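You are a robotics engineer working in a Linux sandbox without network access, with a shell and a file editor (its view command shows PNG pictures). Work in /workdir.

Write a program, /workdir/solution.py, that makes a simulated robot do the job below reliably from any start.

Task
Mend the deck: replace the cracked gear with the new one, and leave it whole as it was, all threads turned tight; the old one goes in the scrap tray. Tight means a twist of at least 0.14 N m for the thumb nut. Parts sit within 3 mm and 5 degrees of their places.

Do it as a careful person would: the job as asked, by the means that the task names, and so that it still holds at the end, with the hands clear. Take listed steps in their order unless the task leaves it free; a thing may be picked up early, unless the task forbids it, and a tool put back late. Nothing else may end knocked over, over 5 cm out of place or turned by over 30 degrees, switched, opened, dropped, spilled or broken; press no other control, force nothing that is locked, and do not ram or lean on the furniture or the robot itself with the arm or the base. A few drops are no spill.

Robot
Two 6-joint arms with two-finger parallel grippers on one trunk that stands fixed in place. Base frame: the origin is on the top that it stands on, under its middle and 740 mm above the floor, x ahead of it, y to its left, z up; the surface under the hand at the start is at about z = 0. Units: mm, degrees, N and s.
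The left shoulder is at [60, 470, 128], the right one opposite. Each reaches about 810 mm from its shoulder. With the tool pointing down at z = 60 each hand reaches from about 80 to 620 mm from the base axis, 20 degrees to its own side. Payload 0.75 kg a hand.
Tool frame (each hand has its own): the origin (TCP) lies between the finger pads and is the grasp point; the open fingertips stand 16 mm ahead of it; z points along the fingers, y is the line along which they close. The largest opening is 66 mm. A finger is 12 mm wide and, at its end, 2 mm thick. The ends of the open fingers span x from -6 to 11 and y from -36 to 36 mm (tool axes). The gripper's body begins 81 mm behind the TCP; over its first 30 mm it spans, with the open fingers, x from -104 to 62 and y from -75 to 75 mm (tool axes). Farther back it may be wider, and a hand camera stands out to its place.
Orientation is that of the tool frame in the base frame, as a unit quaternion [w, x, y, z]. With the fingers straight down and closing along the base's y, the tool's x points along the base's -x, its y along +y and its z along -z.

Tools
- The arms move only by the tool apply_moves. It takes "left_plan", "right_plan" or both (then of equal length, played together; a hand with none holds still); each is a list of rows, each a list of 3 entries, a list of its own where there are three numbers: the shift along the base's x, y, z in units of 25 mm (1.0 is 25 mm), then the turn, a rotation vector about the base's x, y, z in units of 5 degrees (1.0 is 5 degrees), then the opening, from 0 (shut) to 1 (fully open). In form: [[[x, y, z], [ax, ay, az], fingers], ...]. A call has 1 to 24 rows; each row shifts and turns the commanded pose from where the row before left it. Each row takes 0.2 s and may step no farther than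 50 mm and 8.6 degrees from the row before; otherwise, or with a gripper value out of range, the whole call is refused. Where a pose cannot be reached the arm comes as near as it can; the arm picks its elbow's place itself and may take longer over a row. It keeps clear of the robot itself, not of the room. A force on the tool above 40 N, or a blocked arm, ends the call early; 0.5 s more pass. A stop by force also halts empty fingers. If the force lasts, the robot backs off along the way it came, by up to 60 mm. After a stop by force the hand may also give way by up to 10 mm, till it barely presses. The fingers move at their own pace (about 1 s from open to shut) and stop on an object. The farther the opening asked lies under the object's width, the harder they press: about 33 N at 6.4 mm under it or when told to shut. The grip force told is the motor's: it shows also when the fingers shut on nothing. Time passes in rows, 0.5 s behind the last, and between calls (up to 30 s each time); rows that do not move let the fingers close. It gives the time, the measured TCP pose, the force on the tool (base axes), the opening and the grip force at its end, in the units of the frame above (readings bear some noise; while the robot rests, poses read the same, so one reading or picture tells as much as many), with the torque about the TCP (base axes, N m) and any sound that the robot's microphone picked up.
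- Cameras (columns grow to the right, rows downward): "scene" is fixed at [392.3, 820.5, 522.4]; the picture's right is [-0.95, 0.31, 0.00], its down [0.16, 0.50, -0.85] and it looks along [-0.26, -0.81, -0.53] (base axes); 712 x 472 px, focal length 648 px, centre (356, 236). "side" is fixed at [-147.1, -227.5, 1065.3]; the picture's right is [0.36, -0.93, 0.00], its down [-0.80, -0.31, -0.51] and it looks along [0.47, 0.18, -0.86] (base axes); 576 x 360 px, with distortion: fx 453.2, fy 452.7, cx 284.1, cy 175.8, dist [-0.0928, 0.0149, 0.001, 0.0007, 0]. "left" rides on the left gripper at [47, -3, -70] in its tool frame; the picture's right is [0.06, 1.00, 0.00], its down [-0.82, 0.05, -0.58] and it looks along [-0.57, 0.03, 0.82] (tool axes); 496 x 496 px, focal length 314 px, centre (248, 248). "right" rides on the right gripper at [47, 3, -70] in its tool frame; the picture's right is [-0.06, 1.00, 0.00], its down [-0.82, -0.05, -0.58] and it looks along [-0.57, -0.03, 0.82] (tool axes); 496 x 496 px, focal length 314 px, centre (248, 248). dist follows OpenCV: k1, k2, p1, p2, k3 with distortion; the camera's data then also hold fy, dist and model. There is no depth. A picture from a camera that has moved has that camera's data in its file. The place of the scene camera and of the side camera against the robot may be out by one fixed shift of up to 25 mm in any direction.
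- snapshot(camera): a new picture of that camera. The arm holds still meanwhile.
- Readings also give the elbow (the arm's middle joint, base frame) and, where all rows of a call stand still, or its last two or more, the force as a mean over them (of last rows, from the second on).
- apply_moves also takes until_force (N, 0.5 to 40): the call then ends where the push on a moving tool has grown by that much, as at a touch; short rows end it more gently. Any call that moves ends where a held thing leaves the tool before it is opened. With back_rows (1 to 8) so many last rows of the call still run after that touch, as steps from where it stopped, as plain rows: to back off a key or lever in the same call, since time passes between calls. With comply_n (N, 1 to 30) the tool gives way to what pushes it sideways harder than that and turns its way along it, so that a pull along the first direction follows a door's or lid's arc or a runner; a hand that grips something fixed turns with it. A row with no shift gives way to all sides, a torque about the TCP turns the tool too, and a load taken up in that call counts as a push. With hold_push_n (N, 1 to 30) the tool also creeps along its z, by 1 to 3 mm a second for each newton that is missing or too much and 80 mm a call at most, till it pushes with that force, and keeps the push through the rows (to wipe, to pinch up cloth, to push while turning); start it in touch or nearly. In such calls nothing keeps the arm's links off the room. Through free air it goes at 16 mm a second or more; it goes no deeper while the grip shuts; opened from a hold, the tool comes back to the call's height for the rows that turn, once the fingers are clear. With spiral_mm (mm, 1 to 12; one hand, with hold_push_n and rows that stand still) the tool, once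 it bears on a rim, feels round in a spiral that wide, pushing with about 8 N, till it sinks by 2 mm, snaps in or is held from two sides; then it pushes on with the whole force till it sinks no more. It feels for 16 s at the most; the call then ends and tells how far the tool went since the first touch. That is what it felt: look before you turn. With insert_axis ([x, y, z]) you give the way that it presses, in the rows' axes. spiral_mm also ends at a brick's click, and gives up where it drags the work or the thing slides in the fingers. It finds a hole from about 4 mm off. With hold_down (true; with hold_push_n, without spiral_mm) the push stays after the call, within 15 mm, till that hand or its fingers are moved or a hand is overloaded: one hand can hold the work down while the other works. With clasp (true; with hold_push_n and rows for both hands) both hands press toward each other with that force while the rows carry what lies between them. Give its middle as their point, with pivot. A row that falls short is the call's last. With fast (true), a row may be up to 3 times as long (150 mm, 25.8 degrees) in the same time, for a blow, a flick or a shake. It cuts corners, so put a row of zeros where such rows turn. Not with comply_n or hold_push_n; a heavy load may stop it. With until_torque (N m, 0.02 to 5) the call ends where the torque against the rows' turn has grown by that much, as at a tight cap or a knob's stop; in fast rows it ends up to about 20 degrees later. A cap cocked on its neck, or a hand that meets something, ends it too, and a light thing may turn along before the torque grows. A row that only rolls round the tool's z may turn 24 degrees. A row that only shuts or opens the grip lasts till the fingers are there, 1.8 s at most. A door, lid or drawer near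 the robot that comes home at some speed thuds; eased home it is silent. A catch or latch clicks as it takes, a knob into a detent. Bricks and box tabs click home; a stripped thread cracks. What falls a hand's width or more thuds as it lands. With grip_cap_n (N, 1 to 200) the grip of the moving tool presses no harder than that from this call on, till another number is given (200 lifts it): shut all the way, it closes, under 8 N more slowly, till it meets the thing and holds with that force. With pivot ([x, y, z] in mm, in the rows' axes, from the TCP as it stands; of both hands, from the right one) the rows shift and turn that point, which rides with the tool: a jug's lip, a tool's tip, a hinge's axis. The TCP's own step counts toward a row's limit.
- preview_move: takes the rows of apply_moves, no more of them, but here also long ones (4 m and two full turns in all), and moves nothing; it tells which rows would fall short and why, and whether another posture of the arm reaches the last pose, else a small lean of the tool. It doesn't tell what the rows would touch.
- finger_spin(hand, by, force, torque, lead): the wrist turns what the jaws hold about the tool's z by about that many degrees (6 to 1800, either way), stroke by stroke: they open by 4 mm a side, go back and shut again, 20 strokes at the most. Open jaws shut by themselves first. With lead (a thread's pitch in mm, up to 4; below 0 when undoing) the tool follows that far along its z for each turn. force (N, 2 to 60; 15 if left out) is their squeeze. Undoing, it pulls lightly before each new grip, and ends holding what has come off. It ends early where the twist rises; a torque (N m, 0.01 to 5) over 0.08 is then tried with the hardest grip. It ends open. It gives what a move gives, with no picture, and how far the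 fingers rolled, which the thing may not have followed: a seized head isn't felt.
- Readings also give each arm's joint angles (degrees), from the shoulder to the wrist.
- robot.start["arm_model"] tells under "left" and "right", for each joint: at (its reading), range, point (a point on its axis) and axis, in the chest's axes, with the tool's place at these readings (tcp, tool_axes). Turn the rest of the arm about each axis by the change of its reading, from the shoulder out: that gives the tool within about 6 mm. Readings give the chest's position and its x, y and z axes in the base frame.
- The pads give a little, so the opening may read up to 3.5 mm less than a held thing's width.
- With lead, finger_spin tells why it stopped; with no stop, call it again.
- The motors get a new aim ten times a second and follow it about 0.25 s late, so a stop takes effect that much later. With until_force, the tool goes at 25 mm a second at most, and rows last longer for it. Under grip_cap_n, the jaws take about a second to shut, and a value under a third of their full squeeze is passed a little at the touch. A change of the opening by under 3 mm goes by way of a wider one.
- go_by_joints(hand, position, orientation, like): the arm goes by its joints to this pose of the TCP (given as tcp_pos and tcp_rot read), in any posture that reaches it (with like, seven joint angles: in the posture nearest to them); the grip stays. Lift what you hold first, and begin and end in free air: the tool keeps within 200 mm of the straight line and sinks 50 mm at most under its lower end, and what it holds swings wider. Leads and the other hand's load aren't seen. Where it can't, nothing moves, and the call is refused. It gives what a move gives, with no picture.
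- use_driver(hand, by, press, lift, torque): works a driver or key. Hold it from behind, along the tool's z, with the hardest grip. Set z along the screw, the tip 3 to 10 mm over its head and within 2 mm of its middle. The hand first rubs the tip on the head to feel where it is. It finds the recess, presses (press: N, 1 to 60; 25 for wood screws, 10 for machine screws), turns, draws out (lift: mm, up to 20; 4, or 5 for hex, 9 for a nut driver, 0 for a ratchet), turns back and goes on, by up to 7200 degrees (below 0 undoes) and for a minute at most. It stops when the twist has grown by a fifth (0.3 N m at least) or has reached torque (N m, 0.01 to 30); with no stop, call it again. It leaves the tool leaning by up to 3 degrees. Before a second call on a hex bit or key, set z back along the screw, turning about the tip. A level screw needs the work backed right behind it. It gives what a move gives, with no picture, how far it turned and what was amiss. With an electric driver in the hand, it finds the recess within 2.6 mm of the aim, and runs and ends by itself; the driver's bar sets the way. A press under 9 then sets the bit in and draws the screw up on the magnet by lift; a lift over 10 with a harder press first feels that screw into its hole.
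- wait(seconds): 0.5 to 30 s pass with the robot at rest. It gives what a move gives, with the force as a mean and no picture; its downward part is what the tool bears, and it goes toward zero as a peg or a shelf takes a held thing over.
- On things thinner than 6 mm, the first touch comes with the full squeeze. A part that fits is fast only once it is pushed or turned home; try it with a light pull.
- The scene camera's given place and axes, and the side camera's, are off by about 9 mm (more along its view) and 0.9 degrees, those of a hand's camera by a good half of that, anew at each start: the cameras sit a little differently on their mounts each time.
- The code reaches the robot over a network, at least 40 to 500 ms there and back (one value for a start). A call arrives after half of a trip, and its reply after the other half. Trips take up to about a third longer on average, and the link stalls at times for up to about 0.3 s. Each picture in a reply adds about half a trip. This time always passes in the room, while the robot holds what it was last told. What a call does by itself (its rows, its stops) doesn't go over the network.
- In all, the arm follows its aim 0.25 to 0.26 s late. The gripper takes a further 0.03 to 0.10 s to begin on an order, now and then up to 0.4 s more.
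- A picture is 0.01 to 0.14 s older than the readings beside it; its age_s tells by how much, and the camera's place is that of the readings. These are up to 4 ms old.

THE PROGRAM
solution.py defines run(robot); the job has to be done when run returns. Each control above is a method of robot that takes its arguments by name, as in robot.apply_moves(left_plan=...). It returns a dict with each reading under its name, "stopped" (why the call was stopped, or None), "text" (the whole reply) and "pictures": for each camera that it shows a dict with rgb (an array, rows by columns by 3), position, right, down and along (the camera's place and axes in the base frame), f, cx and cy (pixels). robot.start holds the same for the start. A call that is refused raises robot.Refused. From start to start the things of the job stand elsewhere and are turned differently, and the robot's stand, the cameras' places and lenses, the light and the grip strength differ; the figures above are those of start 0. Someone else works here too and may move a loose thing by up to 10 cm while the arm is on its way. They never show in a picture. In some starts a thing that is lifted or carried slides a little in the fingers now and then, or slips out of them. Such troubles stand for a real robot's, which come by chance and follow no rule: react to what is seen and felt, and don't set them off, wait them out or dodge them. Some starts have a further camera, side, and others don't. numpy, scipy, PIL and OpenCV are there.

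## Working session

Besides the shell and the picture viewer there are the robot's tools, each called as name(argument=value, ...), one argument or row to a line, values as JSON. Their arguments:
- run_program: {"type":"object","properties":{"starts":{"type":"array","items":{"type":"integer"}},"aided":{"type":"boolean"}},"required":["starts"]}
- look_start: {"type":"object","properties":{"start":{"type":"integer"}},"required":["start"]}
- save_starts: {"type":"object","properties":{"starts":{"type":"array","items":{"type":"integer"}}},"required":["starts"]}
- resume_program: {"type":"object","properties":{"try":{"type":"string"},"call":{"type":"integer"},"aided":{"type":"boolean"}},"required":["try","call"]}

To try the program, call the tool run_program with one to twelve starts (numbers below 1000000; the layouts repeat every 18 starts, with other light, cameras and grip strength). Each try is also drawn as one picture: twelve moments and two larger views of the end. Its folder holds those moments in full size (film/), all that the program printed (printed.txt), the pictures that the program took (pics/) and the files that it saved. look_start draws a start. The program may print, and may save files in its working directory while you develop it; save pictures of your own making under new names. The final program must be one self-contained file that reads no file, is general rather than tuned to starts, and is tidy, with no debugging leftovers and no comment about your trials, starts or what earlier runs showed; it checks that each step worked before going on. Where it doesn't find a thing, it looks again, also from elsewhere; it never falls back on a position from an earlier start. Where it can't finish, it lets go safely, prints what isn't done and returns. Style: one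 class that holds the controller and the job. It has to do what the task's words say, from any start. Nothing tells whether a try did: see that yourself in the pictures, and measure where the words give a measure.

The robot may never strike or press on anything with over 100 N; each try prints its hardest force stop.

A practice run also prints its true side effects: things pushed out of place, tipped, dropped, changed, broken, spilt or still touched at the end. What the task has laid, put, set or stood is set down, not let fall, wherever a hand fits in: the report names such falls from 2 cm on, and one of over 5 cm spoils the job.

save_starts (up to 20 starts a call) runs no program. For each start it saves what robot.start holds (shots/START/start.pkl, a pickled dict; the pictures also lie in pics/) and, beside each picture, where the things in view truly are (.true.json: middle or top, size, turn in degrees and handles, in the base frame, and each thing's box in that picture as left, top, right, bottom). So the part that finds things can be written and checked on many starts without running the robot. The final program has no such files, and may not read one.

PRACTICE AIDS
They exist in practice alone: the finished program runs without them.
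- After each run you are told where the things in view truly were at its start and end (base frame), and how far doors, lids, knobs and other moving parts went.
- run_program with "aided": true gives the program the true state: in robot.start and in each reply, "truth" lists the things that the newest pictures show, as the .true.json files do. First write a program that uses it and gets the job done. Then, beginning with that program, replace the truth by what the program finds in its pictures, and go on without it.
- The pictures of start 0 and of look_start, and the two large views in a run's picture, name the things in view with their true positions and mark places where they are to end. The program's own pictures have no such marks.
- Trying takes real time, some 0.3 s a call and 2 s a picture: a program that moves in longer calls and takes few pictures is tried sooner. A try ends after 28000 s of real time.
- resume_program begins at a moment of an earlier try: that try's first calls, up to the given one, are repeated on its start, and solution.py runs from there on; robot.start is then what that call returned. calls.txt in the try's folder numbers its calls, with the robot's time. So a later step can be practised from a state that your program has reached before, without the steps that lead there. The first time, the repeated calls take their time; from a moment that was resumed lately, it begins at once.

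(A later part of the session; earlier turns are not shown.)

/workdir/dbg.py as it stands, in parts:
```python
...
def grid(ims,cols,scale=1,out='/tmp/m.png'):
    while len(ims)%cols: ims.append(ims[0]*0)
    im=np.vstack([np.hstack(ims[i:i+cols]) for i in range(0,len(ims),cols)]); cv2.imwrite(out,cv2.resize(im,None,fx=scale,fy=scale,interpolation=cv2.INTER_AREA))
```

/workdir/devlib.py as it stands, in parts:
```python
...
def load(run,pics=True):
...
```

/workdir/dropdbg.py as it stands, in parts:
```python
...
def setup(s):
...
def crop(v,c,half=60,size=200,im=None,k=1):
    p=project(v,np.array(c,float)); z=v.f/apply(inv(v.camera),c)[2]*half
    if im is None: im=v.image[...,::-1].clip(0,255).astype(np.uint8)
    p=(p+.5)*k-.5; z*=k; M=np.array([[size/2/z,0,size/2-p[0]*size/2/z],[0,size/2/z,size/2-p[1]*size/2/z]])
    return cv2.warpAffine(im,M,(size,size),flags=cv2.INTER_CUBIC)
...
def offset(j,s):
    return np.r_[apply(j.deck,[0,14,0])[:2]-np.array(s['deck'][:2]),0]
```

```bash
cd /workdir && cat p6_job.py
```

```text
    # ------------------------------------------------------------ finding things

    def survey(self):
        """Pictures of the bench from above."""
        views, self.opening = [], FULL_OPENING if not self.held else self.opening
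        for radius, bearing in SURVEY:
            self.travel(hand_pose(self.shoulder + radius * unit(bearing), bearing), SURVEY_Z)
            views.append(self.look())
        return views

    def look_at(self, point, yaw, height, slant=15):
        """A picture from this height that shows a point clear of the fingers, seen at a slant from the tool's axis."""
        goal = hand_pose([*point[:2], height], yaw)
        for _ in range(6):
            tool = self.within_reach(goal)
            eye, ray = (tool @ self.mount)[:3, 3], tool[:3, :3] @ rot([0, -slant, 0])[:, 2]
            goal[:2, 3] += 0.6 * (point - eye - ray * (point[2] - eye[2]) / ray[2])[:2]
        self.travel(goal, height)
        return self.look()

    def best_sighting(self, views, part):
        found = [found for found in (self.seek_part(view, part) for view in views) if found]
        return max(found, key=lambda found: found.match).pose if found else None

    def prepare(self):
        """Clear the right arm away, find the things and calibrate the left arm on the deck."""
        self.use("right")
        if self.tool[1, 3] > -300:
            self.move(hand_pose([270, -440, 300], 0), 40)
        self.use("left")
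        views = self.survey()
        self.mount, quality = max((self.measure_mount(view) for view in views[:3]), key=lambda found: found[1])
        if quality < 0.75:
            raise RuntimeError("the camera doesn't show the fingers")
        mount = self.mount
        for view in views:
            self.place_view(view)
        self.learn_mat(views)
        sightings = [(view, found) for view, found in ((view, self.seek_deck(view)) for view in views[1:]) if found]
        if not sightings:
            raise RuntimeError("the deck wasn't found")
        sightings = [max(sightings, key=lambda sighting: sighting[1].count)]
        self.calibrate(sightings, mount)
        for height, turn, lean in ((170, 0, 0), (130, 60, 0), (130, -60, 0), (135, 0, -15), (135, 0, 15)):
            yaw = self.bearing(self.deck) + turn
            self.move(hand_pose(self.deck[:3, 3] + [0, 0, height] - 25 * unit(yaw), yaw, lean * unit(yaw + 90)), 45)
            view = self.look()
            found = self.fit_deck(view, 12)
            if found.quality < 0.7:
                found = self.seek_deck(view)
            if found:
                sightings.append((view, found))
                error = self.calibrate(sightings, mount)
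        if len(sightings) < 4 or error > 2:
            raise RuntimeError("the deck wasn't seen well enough")
        for view in views:
            self.place_view(view)
            self.clear |= self.map_bench(view)[1]
        for part in (self.new_gear, self.tray):
            part.pose = self.best_sighting(views, part)
        return views

    def find(self, part):
        """Bring the hand over a loose thing and see where it lies; if it isn't there, look from higher up."""
        for _ in range(4):
            if part.pose is not None:
                self.travel(self.hand_over(part, part.pose))
                view = self.look()
                found = self.seek_part(view, part, part.pose, 150)
                if found:
                    moved_by = norm(found.pose[:2, 3] - part.pose[:2, 3])
                    part.pose = self.nearest_turn(part, level(found.pose, part.pose[2, 3] if moved_by < 5 else None))
                    self.note_bench(view, part.pose)
                    if moved_by < 20:
                        return
                    continue
            found = self.best_sighting(self.survey(), part)
            if found is None:
                break
            part.pose = self.nearest_turn(part, found)
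        raise RuntimeError(f"the {part.name} wasn't found")

    def nearest_turn(self, part, T):
        """Of the two poses that look alike, the one that is turned least from the thing's last pose."""
        flipped = part.pose is not None and abs(wrap(yaw_of(T) - yaw_of(part.pose))) > 90
        return T @ standing([0, 0, 0], 180 * flipped)

    def see_deck(self):
        """Look at the deck, and at what the hand holds, from where the hand is; the deck's pose as seen from here."""
        view = self.look()
        if self.held and not self.see_held(view):
            raise RuntimeError(f"the {self.held.name} isn't seen in the fingers")
        deck = self.track_deck(view)
        if deck is None:
            raise RuntimeError("the deck was lost from sight")
        return deck

    def find_deck(self):
        """Look at the deck from high up; if it has been moved, search for it."""
        self.travel(hand_pose(self.deck[:3, 3], self.bearing(self.deck)), 170)
        view = self.look()
        if self.track_deck(view) is None:
            views = [view] + self.survey()
            sightings = [(view, found) for view, found in ((view, self.seek_deck(view)) for view in views) if found]
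            if not sightings:
                raise RuntimeError("the deck wasn't found")
            view, found = max(sightings, key=lambda sighting: sighting[1].count)
            self.deck = level(found.pose, 0)
            self.clear = np.any([self.map_bench(view)[1] for view in views], axis=0)

    def on_seat(self, part):
        """Look whether a part sits in its place on the deck."""
        self.travel(hand_pose((self.deck @ part.seat)[:3, 3], self.view_yaw(self.deck @ part.seat)))
        view = self.look()
        deck = self.track_deck(view)
        if deck is None:
            raise RuntimeError("the deck was lost from sight")
        found = self.locate([view], part, deck @ part.seat, (1, 1, 0.5, 0.3, 0.3, 3))
        off = np.full(6, np.inf) if found is None else gap(deck @ part.seat, found)
        part.fitted = bool(norm(off[:3]) < 2.5 and norm(off[3:]) < 3)
        return part.fitted

    # ------------------------------------------------------------ choosing places

    def tall_things(self):
        """The cells under large things other than the deck and the tray."""
        tall = ~self.clear & (norm(MAP - apply(self.deck, [0, 14, 0])[:2], axis=2) > 125)
        if self.tray.pose is not None:
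            tall &= norm(MAP - self.tray.pose[:2, 3], axis=2) > 85
        return cv2.morphologyEx(tall.astype(np.uint8), cv2.MORPH_OPEN, cv2.getStructuringElement(cv2.MORPH_ELLIPSE, (17, 17))) > 0

    def hand_over(self, part, place):
        """The hand's pose for a thing on the bench, turned so that it keeps best clear of what stands around."""
        bearing, grip = self.bearing(place), place[:3, 3] + part.grip_z * UP[:3]
        if part is self.tray:
            return hand_pose(grip, bearing)
        yaws = bearing + np.arange(-150, 151, 15) if part.round else yaw_of(place) + np.array([0, 180])
        depth = clearance(self.tall_things())
        blocked = ~self.clear & (outside(part.shape[0], yaw_of(place), MAP - place[:2, 3]) > 9)

        def cost(yaw):
            ahead, aside = (MAP - place[:2, 3]) @ unit(yaw)[:2], np.abs((MAP - place[:2, 3]) @ unit(yaw + 90)[:2])
            fingers = (ahead > -18) & (ahead < 24) & (aside < 42)
            body = (ahead > -70) & (ahead < 110) & (aside < 80)
            turn = abs(wrap(yaw - bearing))
            return blocked[fingers].sum() + max(0, depth[body].max() - 15) + turn / 30 + 1000 * (turn > WRIST_TURN)

        for yaw in sorted(yaws, key=cost):
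            if self.radius(place) > 200 or self.can_reach(hand_pose(grip, yaw)):
                return hand_pose(grip, yaw)
        raise RuntimeError(f"the {part.name} lies out of reach")

    def free_place(self, part):
        """A bare place on the mat near the deck, with room for the hand."""
        radius = norm(MAP - self.shoulder[:2], axis=2)
        room = np.minimum(clearance(self.clear) - (0 if part.round else 35), 52)
        merit = (room + np.minimum(clearance(~self.tall_things()), 110) / 3 - norm(MAP - self.deck[:2, 3], axis=2) / 25
                 - np.maximum(np.abs(radius - 350) - 130, 0))
        cell = np.unravel_index(merit.argmax(), merit.shape)
        if room[cell] < 32:
            raise RuntimeError(f"there is no room to lay the {part.name} down")
        place = shift(*MAP[cell])
        return standing(place[:3, 3], self.bearing(place))

    def view_yaw(self, place):
        """The hand's yaw over the deck from which its camera sees the most of it."""
        bearing = self.bearing(place)
        return bearing + np.clip(wrap(yaw_of(self.deck) + 90 - bearing), -WRIST_TURN + 20, WRIST_TURN - 20)

    def hand_on_deck(self, part, deck):
        """The hand's pose for gripping a part on its seat."""
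        place = deck @ part.seat
        yaw = self.view_yaw(place) if part.round else self.bearing(place) + wrap(2 * (yaw_of(deck) - self.bearing(place))) / 2
        return hand_pose(apply(place, [0, 0, part.grip_z]), yaw)

    def hand_with_part(self, place):
        """The hand's pose that brings the held part's foot to a place on the deck."""
        if self.held.round:
            return standing(place[:3, 3], self.view_yaw(place)) @ inv(self.in_hand)
        goal = place @ inv(self.in_hand)
        if abs(wrap(yaw_and_lean(goal)[0] - self.bearing(place))) > WRIST_TURN - 20:
            goal = place @ standing([0, 0, 0], 180) @ inv(self.in_hand)
        return goal

    # ------------------------------------------------------------ handling

    @property
    def foot_z(self):
        return (self.tool @ self.in_hand)[2, 3]

    def grip(self, part, place):
        """From just above, sink round a part that stands at this pose and shut the fingers on it."""
        self.step([(apply(place, [0, 0, part.grip_z]) - self.tool[:3, 3])[2] / 2 * UP] * 2)
        self.set_fingers(0)
        if not self.holds(part):
            raise RuntimeError(f"the fingers missed the {part.name}")
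        if part.round:
            place = standing(place[:3, 3], yaw_and_lean(self.tool)[0])
        self.held, self.in_hand = part, inv(self.tool) @ place
        self.in_hand[1, 3] = 0

    def release(self):
        part, self.held = self.held, None
        part.pose = level(self.tool @ self.in_hand)
        self.set_fingers(part.width + 10)

    def pick_up(self, part):
        """Take a part from the bench."""
        self.opening = part.width + 18
        self.find(part)
        goal = self.hand_over(part, part.pose)
        yaw = yaw_and_lean(goal)[0]
        self.travel(goal)
        views = []
        for height in (40, 8):
            self.move(shift(z=height) @ goal)
            views.append(self.look())
            found = self.locate(views, part, part.pose, (0.1, 0.1, 3, 4, 4, 0.5))
            if found is None:
                raise RuntimeError(f"the {part.name} was lost from sight")
            part.pose = level(found)
            if not part.round:
                yaw += wrap(2 * (yaw_of(found) - yaw)) / 2
            goal = hand_pose(found[:3, 3] + part.grip_z * UP[:3], yaw)
        self.settle(shift(z=4) @ goal, 1.0, 1.5, 1.5)
        self.grip(part, part.pose)
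        self.move(shift(z=15) @ self.tool, 5)

    def reach_onto_deck(self, part):
        """Bring the open fingers round a part on the deck; gives the deck's pose as last seen."""
        self.opening = part.width + 11
        self.travel(self.hand_on_deck(part, self.deck))
        self.move(shift(z=max(8, 62 - part.seat[2, 3])) @ self.hand_on_deck(part, self.see_deck()))
        deck = self.see_deck()
        self.move(shift(z=5) @ self.hand_on_deck(part, deck), 8)
        self.settle(shift(z=3) @ self.hand_on_deck(part, deck), 0.7, 1.5)
        return deck

    def take_out(self, part):
        """Draw a part straight up off its pin. False if it is held fast."""
        self.grip(part, self.reach_onto_deck(part) @ part.seat)
        part.fitted, start = False, self.tool
        for _ in range(12):
            if self.foot_z > part.entry + 3:
                return True
            if self.push < -8:
                break
            rise = self.tool[2, 3] - start[2, 3]
            self.move(shift(z=rise + (4 if rise < 2 else 9)) @ start, 3)
        self.move(start, 4)
        self.release()
        part.fitted = True
        return False

    def lay_down(self):
        """Put the held part on a bare place of the mat."""
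        part = self.held
        for _ in range(4):
            place = self.free_place(part)
            goal = self.hand_over(part, place)
            self.travel(goal)
            view = self.look()
            self.see_held(view)
            self.note_bench(view, place)
            if not (~self.clear & (outside(part.shape[0], yaw_of(place), MAP - place[:2, 3]) < 20)).any():
                break
        self.lower(goal, 0)
        for _ in range(4):
            if self.push < 4:
                self.step([-1.5 * UP, -1.5 * UP, STILL])
        self.release()
        self.clear &= outside(part.shape[0], yaw_of(part.pose), MAP - part.pose[:2, 3]) > 4

    def lower(self, goal, floor):
        """Lower the held part till its lowest point is at the floor's height."""
        body = self.held.shape[0]
        feet = np.c_[body.middle, np.zeros(len(body.middle))]
        for _ in range(2):
            goal = self.within_reach(goal)
            goal = shift(z=floor - apply(goal @ self.in_hand, feet)[:, 2].min()) @ goal
        self.move(shift(z=14) @ goal)
        self.move(goal, 4)

    def scrap(self):
        """Lay the held gear in the tray, and look that it lies there."""
        self.find(self.tray)
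        self.see_held(self.look())
        self.lower(self.hand_over(self.tray, self.tray.pose), self.tray.pose[2, 3] + TRAY_FLOOR)
        self.release()

    def insert(self):
        """Put the held part on its pin and let it down to its seat."""
        part = self.held
        mouth = shift(part.seat[0, 3], 0, part.entry)
        self.travel(self.hand_with_part(self.deck @ mouth))
        for _ in range(3):
            self.move(shift(z=8) @ self.hand_with_part(self.see_deck() @ mouth), 12)
            deck = self.see_deck()
            if norm(yaw_and_lean(self.hand_with_part(deck @ mouth))[1]) > 20:
                break
            self.settle(shift(z=2.5) @ self.hand_with_part(deck @ mouth), 0.4, 1.0, 3 if part.round else 0.5)
            rim = (deck @ mouth)[2, 3]
            press = self.lean_on(-(5 if part.shape is NUT else 8) * UP[:3])
            self.step([(rim - 0.3 - self.foot_z) / 3 * UP] * 3 + [press / 5] * 5 + [STILL] * 2)
            if self.foot_z < rim - min(3, (part.entry - part.seat[2, 3]) / 2):
                return self.push_home(deck @ part.seat, press)
            self.step([-press / 2] * 2)
            self.move(shift(z=8) @ self.tool, 3)
        self.lay_down()
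        raise RuntimeError(f"the {part.name} has to be gripped anew")

    def push_home(self, seat, press):
        """Take back the press that led the held part onto its pin, lower the part the rest of the way and let go."""
        steps = [(press[2] * UP - press) / 2] * 2 if self.foot_z > seat[2, 3] + 2 else [-press / 2]
        self.step(steps + [STILL])
        for _ in range(8):
            rest = self.foot_z - seat[2, 3]
            if rest < 1 or self.push > 9:
                break
            self.step([-min(rest + 1, 9) / 3 * UP] * 3 + [STILL])
        self.held.fitted = True
        self.release()

    # ------------------------------------------------------------ the thumb nuts

    def over_nut(self, nut, turn):
        """Bring the open fingers round a nut, their tips halfway between its top and the bridge; gives that pose."""
        def hand(deck):
            place = apply(deck, [nut.seat[0, 3], 0, (NUT_Z + nut.seat[2, 3] + 11) / 2 + TIP_AHEAD])
            return hand_pose(place, self.bearing(deck @ nut.seat) + turn)

        self.opening = nut.width + 10
        if norm(gap(self.tool, hand(self.deck))) > 8:
            self.travel(hand(self.deck))
            self.move(shift(z=4) @ hand(self.see_deck()), 10)
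        goal = hand(self.see_deck())
        self.settle(goal, 1.2, 1.8, 4)
        return goal

    def stroke(self, nut, angle, correction, **limits):
        """Shut the fingers, turn the nut, open and turn back. True if the twist reached its limit."""
        start = self.q[5]
        reached = self.play(self.rows(correction) + self.finger_rows(0) + self.roll_rows(angle) + self.rows(STILL), **limits)
        turned, gripped = self.q[5] - start if reached else angle, self.holds(nut)
        self.play(self.finger_rows(nut.width + 10) + self.roll_rows(-turned))
        if not gripped:
            raise RuntimeError("the fingers missed the thumb nut")
        nut.seat[2, 3] = np.clip(nut.seat[2, 3] + turned / 360 * PITCH, NUT_Z, LOOSE_NUT_Z)
        return reached

    def strokes(self, nut, angle, count, **limits):
        """Turn a nut stroke by stroke, anticlockwise for a positive angle; yields for each whether it reached the limit."""
        goal = self.over_nut(nut, -np.sign(angle) * STROKE / 2)
        for k in range(count):
            miss = gap(self.tool, goal)
            if k % 4 == 3 or norm(miss[:2]) > 2.5 or abs(miss[2]) > 3:
                goal = self.over_nut(nut, -np.sign(angle) * STROKE / 2)
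            yield self.stroke(nut, angle, np.r_[0.7 * gap(self.tool, goal)[:3], 0, 0, 0], **limits)

    def undo(self, nut):
        """Spin a nut till it comes off its stud, and lift it."""
        count = int(np.ceil((LOOSE_NUT_Z - nut.seat[2, 3]) / PITCH * 360 / STROKE))
        for _ in range(4):
            if count:
                list(self.strokes(nut, STROKE, count))
            if self.take_out(nut):
                return
            count = 3
        raise RuntimeError("a thumb nut doesn't come off")

    def tighten(self, nut):
        """Screw a nut down till it is snug, twist it as hard as the fingers can, and try that it is tight."""
        if not any(self.strokes(nut, -STROKE, 14, until_torque=SNUG)):
            raise RuntimeError("a thumb nut doesn't run down its stud")
        nut.seat[2, 3] = NUT_Z
        list(self.strokes(nut, -40, 2, until_torque=2 * TIGHT))
        if not any(self.strokes(nut, -30, 3, until_torque=1.15 * TIGHT)):
            raise RuntimeError("a thumb nut isn't tight enough")
        if not self.on_seat(nut):
            raise RuntimeError("a thumb nut doesn't sit on the bridge")

    # ------------------------------------------------------------ the steps of the job

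    def make_room(self):
        """If the hand can't work well on the deck, draw it by its bridge a little way over bare mat."""
        def unease(way):
            radii = [self.radius(shift(*way) @ self.deck @ shift(x)) - spare for x, spare in ((-STUD_X, 0), (0, 12), (STUD_X, 0))]
            return 3 * max(0, WORK_RADII[0] - min(radii)) + max(0, max(radii) - WORK_RADII[1]) + norm(way) / 3

        def under(way, margin):
            return outside(DECK[1], yaw_of(self.deck), MAP - self.deck[:2, 3] - way) < margin

        taken = ~self.clear & ~under(0, 20)
        ways = square_grid(LONGEST_SLIDE, 3.0).reshape(-1, 2)
        way = next(way for way in sorted(ways[norm(ways, axis=1) <= LONGEST_SLIDE], key=unease) if not (taken & under(way, 12)).any())
        if norm(way) < 7:
            return
        self.grip(self.bridge, self.reach_onto_deck(self.bridge) @ self.bridge.seat)
        self.held = None
        start, ahead = self.tool, np.r_[way, 0] / norm(way)
        self.step([self.lean_on(7 * ahead + 9 * UP[:3]) / 3] * 3 + [STILL])
        for _ in range(12):
            rest = way - gap(start, self.tool)[:2]
            if rest @ ahead[:2] < 3:
                break
            self.step([self.lean_on((9 + self.push) * UP[:3])])
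            self.move(shift(*rest * min(1, 8 / norm(rest))) @ self.tool, 3)
        self.step([self.lean_on(self.read("wrist_force")) / 3] * 3 + [STILL])
        self.set_fingers(self.bridge.width + 11)
        self.deck = level(self.tool @ inv(start) @ self.deck, 0)
        self.travel(self.tool)
        self.see_deck()
        self.clear &= ~under(0, 4)

    def remove(self, part):
        """Take a part off the deck; the cracked gear goes into the tray, the others onto the mat."""
        if not self.held:
            if not (part.fitted or self.on_seat(part)):
                self.pick_up(part)
            elif part.shape is NUT:
                self.undo(part)
            elif not self.take_out(part):
                raise RuntimeError(f"the {part.name} doesn't come off")
        if part is self.old_gear:
            self.scrap()
        else:
            self.lay_down()

    def install(self, part):
        """Put a part on the deck and look that it sits there."""
        if not self.held:
            if self.troubled and self.on_seat(part):
                return
            self.pick_up(part)
        self.insert()
        if not self.on_seat(part):
            raise RuntimeError(f"the {part.name} doesn't sit in its place")

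    def recover(self):
        """Get the hand free and up, and see where the deck is."""
        if not self.held:
            self.set_fingers(self.read("gripper_width") + 10)
        self.move(shift(z=15) @ self.tool, 5)
        if self.deck is not None:
            self.find_deck()

    def attempt(self, step, *arguments):
        """Do a step; after a trouble, get clear and try again."""
        for k in range(ATTEMPTS):
            self.troubled = k > 0
            try:
                if self.troubled:
                    self.recover()
                return step(*arguments)
            except RuntimeError as trouble:
                if k == ATTEMPTS - 1:
                    raise
                print(f"{trouble}: trying again")

    def run(self):
        first, second = self.nuts
        steps = [("finding the things", self.prepare), ("making room", self.make_room),
                 ("taking the first nut off", self.remove, first), ("taking the second nut off", self.remove, second),
                 ("taking the bridge off", self.remove, self.bridge), ("scrapping the cracked gear", self.remove, self.old_gear),
                 ("fitting the new gear", self.install, self.new_gear), ("fitting the bridge", self.install, self.bridge),
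                 ("putting the first nut on", self.install, first), ("tightening the first nut", self.tighten, first),
                 ("putting the second nut on", self.install, second), ("tightening the second nut", self.tighten, second)]
        try:
            while steps:
                self.attempt(*steps[0][1:])
                steps.pop(0)
            print("The deck is mended.")
        except (RuntimeError, self.robot.Refused) as trouble:
            print(f"Stopped because {trouble}. Not done: {', '.join(step[0] for step in steps)}.")
        self.travel(self.tool, 200)


def run(robot):
    DeckRepair(robot).run()
```

```bash
cd /workdir && cat explib.py exp13.py exp15.py dropdbg.py an50.py an51.py dbg.py
```

```text
import sys,time,pickle,glob,functools,traceback; sys.path.insert(0,'/workdir')
from devlib import Logged
LOG=open('trace.txt','w')
def log(*a): print(*a,file=LOG,flush=True)
def save(j,name):
    j.reading=j.robot.wait(seconds=0.5)
    n=j.robot.count+getattr(j,'base_calls',0)
    pickle.dump({**{k:v for k,v in vars(j).items() if k!='robot'},'base_calls':n},open(f'state_{name}.pkl','wb')); log('== checkpoint',name,'call',n,'t %.0f'%j.reading['time'])
def restore(robot,run):
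    now=robot.wait(seconds=0.5)
    for f in sorted(glob.glob(f'/workdir/runs/{run}*/state_*.pkl')):
        d=pickle.load(open(f,'rb')); r=d['reading']
        if 0<now['time']-r['time']<3.0 and norm(np.subtract(r['left_tcp_pos'],now['left_tcp_pos']))<3: break
    else: raise SystemExit('no state')
    j=DeckRepair(robot); new={p.name:p for p in j.parts}; vars(j).update(d); log('restored',f)
    for p in j.parts:
        for k,v in vars(new[p.name]).items():
            if k in ('shape','tint','grip_z','width') or k not in vars(p): setattr(p,k,v)
    return j
def rep(j,tag,goal=None):
    r=j.reading; log(tag,'t%.0f'%r['time'],'tool',j.tool[:3,3],'' if goal is None else gap(goal,j.tool),'F',r['left_wrist_force'],r['left_wrist_torque'],'w',r['left_gripper_width'],r['left_grasp_force'],r['stopped'] or '')
def tr(j,*names):
    log('   truth',[(t['name'],t.get('centre'),t['yaw'],t['tilt']) for t in j.robot.last_truth if t['name'] in names])
def six(T): return np.r_[T[:3,3],rotvec(T)]
def _s(x):
    if isinstance(x,np.ndarray): return str(six(x) if x.shape==(4,4) and x[2,2]>0 else np.r_[x[:3,3],yaw_and_lean(x)[0]] if x.shape==(4,4) else x)
    if isinstance(x,SimpleNamespace): return getattr(x,'name',None) or ('q%.2f n%d'%(x.quality,x.count) if hasattr(x,'quality') else 'view')
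    if isinstance(x,(list,tuple)): return '[%d]'%len(x)
    return '%.2f'%x if isinstance(x,float) else str(x)
def _wrap(name,extra=None):
    f=getattr(DeckRepair,name)
    @functools.wraps(f)
    def g(j,*a,**k):
        c=j.robot.count
        try: r=f(j,*a,**k)
        except RuntimeError as e: log('%4d t%.0f'%(j.robot.count+getattr(j,'base_calls',0),j.reading['time']),name,*map(_s,a),'RAISED',e); raise
        log('%4d t%.0f'%(j.robot.count+getattr(j,'base_calls',0),j.reading['time']),name,*map(_s,a),'->',_s(r),'' if extra is None else extra(j,a,r,j.robot.count-c)); return r
    setattr(DeckRepair,name,g)
_st=lambda j:'F%s Tz%s w%s'%(j.reading[j.side+'_wrist_force'],j.reading[j.side+'_wrist_torque'][2],j.reading[j.side+'_gripper_width'])
_wrap('settle',lambda j,a,r,n:'n%d miss %s'%(n,gap(j.tool,a[0])))
_wrap('follow',lambda j,a,r,n:'to %s miss %s %s'%(_s(a[0][-1]),gap(j.tool,a[0][-1]),_st(j)))
_wrap('fit_deck',lambda j,a,r,n:gap(j.deck@shift(z=60),r.pose@shift(z=60)))
_wrap('see_held',lambda j,a,r,n:six(FLIP@j.in_hand))
_wrap('stroke',lambda j,a,r,n:str(j.tool[:3,3])+_st(j))
_wrap('spots',lambda j,a,r,n:['%.2f'%x[0] for x in r[:3]])
_wrap('step',lambda j,a,r,n:str(j.tool[:3,3])+(' foot %.2f '%j.foot_z if j.held else ' ')+_st(j))
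_wrap('on_seat',lambda j,a,r,n:[(t['name'],t['centre'],t['yaw'],t['tilt']) for t in j.robot.last_truth if a[0].name.split()[-1] in t['name']])
_wrap('set_fingers',lambda j,a,r,n:str(j.tool[:3,3])+_st(j)+' g%s'%j.reading['left_grasp_force'])
for _n in ('locate','seek_part','seek_deck','calibrate','free_place','hand_over','can_reach','take_out','insert','pick_up','find_deck','release'): _wrap(_n)
_call=DeckRepair.call
def call(j,control,**k):
    r=_call(j,control,**k)
    x=[l for l in r['text'].split('\n') if not l.startswith(('stops so far','right','chest','left_','time','left joints','truth'))]
    if r['stopped'] or x: log('   !!',r['stopped'],x)
    return r
DeckRepair.call=call

_attempt=DeckRepair.attempt
def attempt(j,step,*a):
    try: _attempt(j,step,*a)
    except RuntimeError: save(j,'fail'); raise
    j.done=getattr(j,'done',0)+1; save(j,'s%02d'%j.done)
DeckRepair.attempt=attempt
_recover=DeckRepair.recover
def recover(j):
    j.troubles=getattr(j,'troubles',0)+1; save(j,'t%02d'%j.troubles); _recover(j)
    log('   truth',[(t['name'],t['centre'],t['yaw'],t['tilt']) for t in j.robot.last_truth if t['name'] in ('thumb nut','gear','gear bridge','cracked gear','tape deck')])
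DeckRepair.recover=recover
def run(robot):
    DeckRepair(Logged(robot)).run()
import random
def sample_drop(j,part,goal,lo,hi,tag):
    poses=j.way_over(goal,TRAVEL_Z); steps,aims=j.steps_along(poses); steps=steps+[STILL]*3
    k=random.randint(int(lo*len(poses)),int(hi*len(poses))); start=j.tool[:3,3]; j.held=None; rows=[]
    for i,s in enumerate(steps):
        if i==k: j.opening=part.width+5
        rows+=j.rows(s)
    j.play(rows); j.slack=np.clip(aims-j.q,-DEAD_BAND,DEAD_BAND)
    mid=poses[min(k+1,len(poses)-1)][:3,3]*[1,1,0]+[random.uniform(-40,40),random.uniform(-40,40),15]
    j.opening=66; b=j.bearing(shift(*mid)); ids=[]; seen=[]
    name={'bridge':'gear bridge','new gear':'gear'}.get(part.name,part.name)
    for turn in (-135,-45,45,135):
        v=j.look_at(mid,b+turn,200,18); ids.append(j.robot.count); j.track_deck(v)
        seen+=[t for t in j.robot.last_truth if t['name']==name]
    seen=[t for t in seen if not (name=='thumb nut' and (any(norm(np.subtract(t['centre'],o))<8 for o in j.gone) or (j.nuts[1].fitted and norm(np.subtract(t['centre'],(j.deck@j.nuts[1].seat)[:3,3]))<14)))]
    t=seen[0] if seen else None; close=[]
    if t:
        c=np.array(t['centre']); j.gone.append(c); b=j.bearing(shift(*c))
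        for turn in (110,0,-110):
            v=j.look_at(c,b+turn,TRAVEL_Z,15); close.append(j.robot.count)
    log('SAMPLE',tag,k,len(poses),t,ids,close)
    j.sample=dict(part=j.parts.index(part) if False else [p is part for p in j.parts].index(True),mid=mid,high=ids,close=close,truth=t)
    save(j,'d'+tag)
def run(robot):
    j=DeckRepair(Logged(robot)); j.gone=[]
    random.seed(int(robot.start['left_tcp_pos'][0]*10+robot.start['left_tcp_pos'][2]*1000))
    j.attempt(j.prepare); j.attempt(j.make_room)
    for tag,part in zip('12345',[*j.nuts,j.bridge,j.old_gear,j.new_gear]):
        try:
            if part is j.new_gear:
                j.pick_up(part); j.travel(j.hand_with_part(j.deck@shift(random.uniform(-120,120),random.uniform(-90,120))))
                sample_drop(j,part,j.hand_with_part(j.deck@shift(z=60)),0.1,0.9,tag)
            else:
                j.undo(part) if part.shape is NUT else j.take_out(part)
                if j.held: sample_drop(j,part,j.hand_over(part,j.free_place(part)),0.0,0.6,tag)
        except RuntimeError as e:
            log('FAILED',tag,e); j.held=None; j.recover()
from dbg import *
S=pickle.load(open('/workdir/drops.pkl','rb'))
class NoRobot: start=None
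def setup(s):
    j=DeckRepair(NoRobot); new={p.name:p for p in j.parts}; vars(j).update(s['state']); j.held=None
    for p in j.parts:
        for k,v in vars(new[p.name]).items():
            if k in ('shape','tint','grip_z','width') or k not in vars(p): setattr(p,k,v)
    V={}
    for i,d in s['views'].items():
        v=make_view(dict(rgb=d['rgb'],f=d['f'],cx=d['centre'][0]+.5,cy=d['centre'][1]+.5)); v.q=d['q']; v.opening=d['opening']; j.place_view(v); V[i]=v
    return j,j.parts[s['part']],[V[i] for i in s['high']],[V[i] for i in s['close']]
def crop(v,c,half=60,size=200,im=None,k=1):
    p=project(v,np.array(c,float)); z=v.f/apply(inv(v.camera),c)[2]*half
    if im is None: im=v.image[...,::-1].clip(0,255).astype(np.uint8)
    p=(p+.5)*k-.5; z*=k; M=np.array([[size/2/z,0,size/2-p[0]*size/2/z],[0,size/2/z,size/2-p[1]*size/2/z]])
    return cv2.warpAffine(im,M,(size,size),flags=cv2.INTER_CUBIC)
def others(j,s):
    """earlier dropped parts at their true places"""
    for p in j.parts[:4]: p.pose=None
    if s['part']==4: j.new_gear.pose=None
    for o in S:
        if o['name'][:2]==s['name'][:2] and o['part']<s['part'] and o['truth']:
            p=j.parts[o['part']]; t=o['truth']; p.pose=standing(np.array(t['centre'])-[0,0,max(x.z1 for x in p.shape)/2]+offset(j,s),t['yaw'])
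def offset(j,s):
    return np.r_[apply(j.deck,[0,14,0])[:2]-np.array(s['deck'][:2]),0]
from dropdbg import *
import sys,time
def register(j,views):
    for v in views:
        f=j.fit_deck(v,3)
        if f.quality>0.6 and f.count>60: v.camera=j.deck@inv(f.pose)@v.camera
def tilt_of(T): return np.degrees(np.arccos(np.clip(T[2,2],-1,1)))
def err(j,s,part,T):
    c=np.array(s['truth']['centre'])+offset(j,s); t=tilt_of(T); tt=s['truth']['tilt']
    if not part.round: t,tt=min(t,180-t),min(tt,180-tt)
    return norm(apply(T,[0,0,max(x.z1 for x in part.shape)/2])-c),t-tt
if __name__=='__main__':
    res={}; half=int(sys.argv[1])
    for n,s in enumerate(S):
        if n%2!=half or not s['close'] or s['name'] in ('19_2','21_2','23_2','25_2','21_3','28_3','29_3','32_3','34_3','28_1','34_2','22_4'): continue
        j,part,H,C=setup(s); others(j,s); register(j,H); register(j,C); t=time.time()
        c=np.array(s['truth']['centre'])+offset(j,s); d=c-s['mid']; ctr=s['mid']+d*max(0,1-70/norm(d[:2]))
        for tag,V,pl,reach in (('H',H,ctr,90),('C',C,c,20)):
            F=[j.judge(V,part,T) for T in j.rough_poses(V,part,pl,reach)]
            for f in F: f.err=err(j,s,part,f.pose)
            res[s['name'],tag]=F
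        dt=time.time()-t
        other=j.new_gear if s['part']<2 else j.nuts[0] if s['part']==4 and s['name'][:2] in ('23','25') else None
        if s['part']==1 and n%3==0: other=j.bridge
        if other is not None:
            part.pose=max(res[s['name'],'H'],key=lambda f:-f.err[0]).pose
            other=changed(other,fitted=False) if other is not j.new_gear else other
            res[s['name']+' '+other.name[:6],'N']=[j.judge(H,other,T) for T in j.rough_poses(H,other,ctr,90)]
        print(s['name'],'%.0f'%dt,end='; ',flush=True)
    pickle.dump(res,open('rough%d.pkl'%half,'wb'))
from dropdbg import *
res={**pickle.load(open('rough0.pkl','rb')),**pickle.load(open('rough1.pkl','rb'))}
def merit(f,a=.3,b=.15,c=.04): return f.quality+a*(f.within-1)-b*f.around-c*np.clip(abs(f.sunk)-1,0,6)
d=lambda f:'m%.2f q%.2f w%.1f a%.1f s%+.1f'%(merit(f),f.quality,f.within,f.around,f.sunk) if f else 'None'
if __name__=='__main__':
  for s in S:
    o=''
    for tag in 'HC':
        F=res.get((s['name'],tag))
        if not F: continue
        ok=lambda f:f.err[0]<6 and abs(f.err[1])<16
        g=max([f for f in F if ok(f)],key=merit,default=None); b=max([f for f in F if not ok(f)],key=merit,default=None)
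        o+=' %s %s| %.2f e%.0f %+.0f %s'%(tag,d(g),merit(b),*b.err,'!!' if g is None or merit(b)>merit(g)-.02 else '  ')
    if o: print(s['name'],'%3d'%s['truth']['tilt'],o)
  print([(k[0],round(float(max(map(merit,F))),2)) for k,F in res.items() if k[1]=='N'])
import src,pickle,glob,re; from src import *; from replay import *
def state(run,name):
    R,j,V=views(run,src); vars(j).update(pickle.load(open(sorted(glob.glob(f'/workdir/runs/{run}*/state_{name}.pkl'))[0],'rb')))
    for p in j.parts: p.shape={'thumb nut':NUT,'bridge':BRIDGE,'cracked gear':GEAR,'new gear':GEAR,'scrap tray':TRAY}[p.name]
    return R,j,{v.i:v for v in V}
def overlay(v,M,shape,im=None,k=2):
    if im is None: im=cv2.resize((255*(v.image.clip(0,255)/255)**.8).astype(np.uint8)[...,::-1],None,fx=k,fy=k,interpolation=cv2.INTER_CUBIC)
    m=find_edges(v,M,shape_edges(shape,apply(inv(M),v.camera[:3,3])),2); P=apply(M,m[:,:3]); px=project(v,P); miss=(P*m[:,3:6]).sum(1)-m[:,6]
    for p,e,ww,ro in zip(px,miss,m[:,7]/m[:,8],m[:,9]): ok=abs(e)<max(1,ro/2); cv2.circle(im,tuple(((p+.5)*k-.5).round().astype(int)),2 if k>1.5 else 1,(0,255,0) if ok and ww>.5 else (0,255,255) if ok and ww>0 else (0,0,255),-1)
    return im
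def grid(ims,cols,scale=1,out='/tmp/m.png'):
    while len(ims)%cols: ims.append(ims[0]*0)
    im=np.vstack([np.hstack(ims[i:i+cols]) for i in range(0,len(ims),cols)]); cv2.imwrite(out,cv2.resize(im,None,fx=scale,fy=scale,interpolation=cv2.INTER_AREA))
```

```bash
cd /workdir && python3 an51.py 2>&1 | cut -c1-150; ls shots | head -30 | tr '\n' ' '; python3 - <<'E'
import json,glob,collections
d=collections.defaultdict(list)
for f in glob.glob('/workdir/shots/*/pics/*.true.json'):
    t=json.load(open(f)); t=t if isinstance(t,list) else t.get('things',t)
    for x in t: d[x['name']].append(x.get('size'))
for k,v in d.items(): print(k,len(v),v[0])
E
```

```text
18_1   0  H m0.93 q0.96 w0.9 a0.0 s-0.4| 0.67 e0 +24    C m0.90 q0.93 w0.9 a0.0 s-0.7| 0.47 e3 +174   
18_2 180  H m0.79 q0.84 w0.9 a0.0 s+0.3| 0.93 e106 -178 !! C m0.74 q0.77 w0.9 a0.0 s-0.2| 0.80 e4 -179 !!
18_5 138  H None| 0.33 e4 -19 !! C m0.27 q0.45 w1.0 a0.7 s+2.9| 0.19 e3 -17   
19_1 180  H m0.73 q0.86 w0.6 a0.0 s-0.1| 0.68 e4 -178    C m0.73 q0.76 w0.9 a0.0 s+0.1| 0.78 e4 -179 !!
20_1 180  H m0.76 q0.85 w0.7 a0.0 s-0.4| 0.76 e71 -178 !! C m0.17 q0.28 w0.8 a0.3 s+0.9| 0.63 e4 -174 !!
20_2 180  H m0.83 q0.87 w0.9 a0.0 s-0.2| 0.79 e4 -175    C m0.70 q0.73 w0.9 a0.0 s+0.1| 0.79 e4 -179 !!
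20_3   0  H m0.87 q0.90 w1.0 a0.1 s-0.3| 0.37 e52 +1    C m0.84 q0.87 w0.9 a0.1 s-0.3| 0.35 e21 +2   
20_4 152  H m0.64 q0.66 w1.0 a0.1 s+1.1| 0.44 e10 -116    C m0.51 q0.63 w1.0 a0.2 s+3.1| 0.38 e8 -119   
20_5 132  H m0.69 q0.83 w1.0 a0.9 s+0.4| 0.35 e13 -76    C m0.53 q0.67 w1.0 a0.9 s+0.1| 0.26 e4 +33   
21_1 180  H m0.66 q0.77 w0.7 a0.0 s+0.6| 0.63 e4 -178    C m0.65 q0.68 w0.9 a0.0 s+0.7| 0.66 e5 -178 !!
21_5  21  H m0.55 q0.67 w1.0 a0.8 s+0.7| 0.37 e11 +139    C m0.36 q0.48 w1.0 a0.8 s+0.9| 0.21 e7 +131   
22_1   0  H m0.75 q0.86 w0.6 a0.0 s-0.3| 0.46 e3 +178    C m0.71 q0.77 w0.8 a0.0 s-0.2| 0.36 e5 +38   
22_2   0  H m0.60 q0.73 w0.6 a0.1 s-0.2| 0.86 e87 +3 !! C m0.46 q0.58 w0.6 a0.1 s+0.0| 0.31 e3 +22   
22_3 180  H m0.81 q0.83 w0.9 a0.0 s-0.2| 0.35 e16 +3    C m0.72 q0.74 w0.9 a0.0 s+1.0| 0.13 e13 +17   
22_5 138  H m0.87 q0.90 w1.0 a0.1 s+1.0| 0.26 e149 +19    C m0.76 q0.80 w1.0 a0.3 s+0.5| 0.32 e6 +32   
23_1 136  H m0.83 q0.88 w0.9 a0.2 s+0.2| 0.90 e100 -135 !! C m0.78 q0.84 w0.9 a0.2 s+0.1| 0.29 e7 -30   
23_3   3  H m0.69 q0.86 w0.9 a0.9 s-1.3| 0.27 e23 +6    C m0.76 q0.89 w1.0 a0.8 s-0.3| 0.02 e22 +20   
23_4   3  H m0.69 q0.74 w0.9 a0.1 s+1.6| 0.50 e13 +171    C m0.76 q0.81 w1.0 a0.1 s+1.4| 0.43 e13 +169   
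23_5   0  H m0.69 q0.72 w1.0 a0.1 s+1.3| 0.48 e9 +171    C m0.80 q0.84 w1.0 a0.1 s+1.5| 0.35 e12 +168   
25_1  90  H m0.31 q0.49 w0.6 a0.4 s-0.1| 0.33 e63 -6 !! C m0.36 q0.48 w0.8 a0.3 s-0.7| 0.29 e5 +65   
25_3 180  H m0.71 q0.81 w1.0 a0.6 s-0.2| 0.25 e20 +6    C m0.79 q0.90 w1.0 a0.7 s-0.3| 0.07 e14 +31   
25_4 159  H m0.65 q0.70 w0.9 a0.2 s+1.1| 0.39 e5 -21    C m0.47 q0.53 w0.9 a0.2 s+1.1| 0.33 e3 -25   
25_5   0  H m0.62 q0.73 w1.0 a0.7 s-0.1| 0.28 e103 +147    C m0.59 q0.71 w1.0 a0.8 s+0.9| 0.38 e3 +161   
26_1   0  H m0.82 q0.94 w0.6 a0.0 s-0.6| 0.42 e3 +178    C m0.90 q0.92 w0.9 a0.0 s-0.8| 0.48 e3 +179   
26_2 180  H m0.71 q0.84 w0.6 a0.1 s-0.2| 0.92 e79 -178 !! C m0.63 q0.69 w0.8 a0.0 s-0.0| 0.64 e4 -178 !!
26_3  22  H m0.82 q0.92 w0.9 a0.2 s+1.5| 0.38 e51 -1    C m0.78 q0.84 w0.9 a0.2 s+1.2| 0.24 e17 -1   
26_4 174  H m0.71 q0.74 w0.9 a0.1 s+0.6| 0.34 e6 -37    C m0.62 q0.68 w1.0 a0.2 s+1.3| 0.37 e3 -24   
26_5 176  H m0.50 q0.64 w1.0 a0.9 s+0.2| 0.33 e5 -35    C m0.51 q0.66 w1.0 a1.0 s+0.3| 0.30 e10 -168   
28_2   0  H m0.83 q0.92 w0.7 a0.0 s-1.1| 0.45 e4 +179    C m0.87 q0.90 w0.9 a0.1 s-1.1| 0.47 e5 +179   
28_5 180  H m0.65 q0.69 w1.0 a0.1 s+1.7| 0.40 e13 -172    C m0.77 q0.80 w1.0 a0.1 s+0.3| 0.35 e4 -34   
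29_1 180  H m0.82 q0.88 w0.8 a0.0 s-0.1| 0.78 e4 -179    C m0.79 q0.82 w0.9 a0.0 s+0.3| 0.81 e5 -179 !!
29_2  90  H m0.79 q0.84 w0.9 a0.0 s-0.2| 0.73 e131 +89    C m0.39 q0.49 w0.8 a0.2 s+0.8| 0.33 e2 +53   
29_5 180  H m0.53 q0.65 w1.0 a0.8 s+0.3| 0.45 e2 -18    C m0.31 q0.51 w1.0 a0.9 s+2.6| 0.29 e5 -25 !!
32_1 180  H m0.79 q0.82 w0.9 a0.0 s+0.3| 0.76 e5 -178    C m0.71 q0.75 w0.9 a0.0 s+0.4| 0.71 e5 -178 !!
32_2 180  H m0.35 q0.55 w0.7 a0.1 s-3.8| 0.68 e129 -0 !! C m0.79 q0.81 w1.0 a0.1 s+1.0| 0.68 e4 -178   
32_5  14  H m0.53 q0.69 w1.0 a0.9 s-1.7| 0.53 e9 +143 !! C m0.61 q0.75 w1.0 a0.9 s-0.8| 0.37 e12 +149   
34_1   0  H m0.97 q1.00 w0.9 a0.0 s-0.6| 0.86 e107 +1    C m0.91 q0.94 w0.9 a0.0 s-0.8| 0.51 e3 +179   
34_5  14  H m0.64 q0.74 w1.0 a0.6 s+0.1| 0.49 e9 +144    C m0.69 q0.80 w1.0 a0.7 s-0.3| 0.36 e10 +139   
[('18_1 new ge', 0.3), ('20_2 bridge', 0.17), ('21_1 new ge', 0.19), ('22_1 new ge', 0.24), ('25_1 new ge', 0.32), ('25_5 thumb ', 0.31), ('26_2 bridg
0 1 10 11 12 13 14 15 16 17 2 3 4 5 6 7 8 9 tape deck 72 [170.0, 124.0, 67.0]
reel hub 144 [33.0, 33.0, 16.0]
gear 72 [39.0, 39.0, 16.0]
gear bridge 72 [122.0, 18.0, 9.0]
thumb nut 144 [20.0, 20.0, 12.0]
cracked gear 72 [39.0, 39.0, 16.0]
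scrap tray 132 [70.0, 90.0]
top frame 64 [86.0, 188.0, 25.0]
leaflet 104 [420.0, 193.0, 265.0]
switch board 60 [59.0, 160.0, 11.0]
keypad case 28 [86.0, 188.0, 26.0]
```

```bash
cd /workdir && cat > an52.py <<'E'
from dropdbg import *
ims=[]
for s in S:
    if s['name'] in ('18_1','18_2','19_1','20_1','21_1','22_1','29_1','25_1','29_2'):
        j,part,H,C=setup(s); c=np.array(s['truth']['centre'])+offset(j,s)
        for v in H+C: ims.append(crop(v,c,22,130))
        cv2.putText(ims[-7],s['name']+' %d'%s['truth']['tilt'],(2,12),0,.45,(0,0,255),1)
grid(ims,7)
E
python3 an52.py
```

```text
(no output)
```

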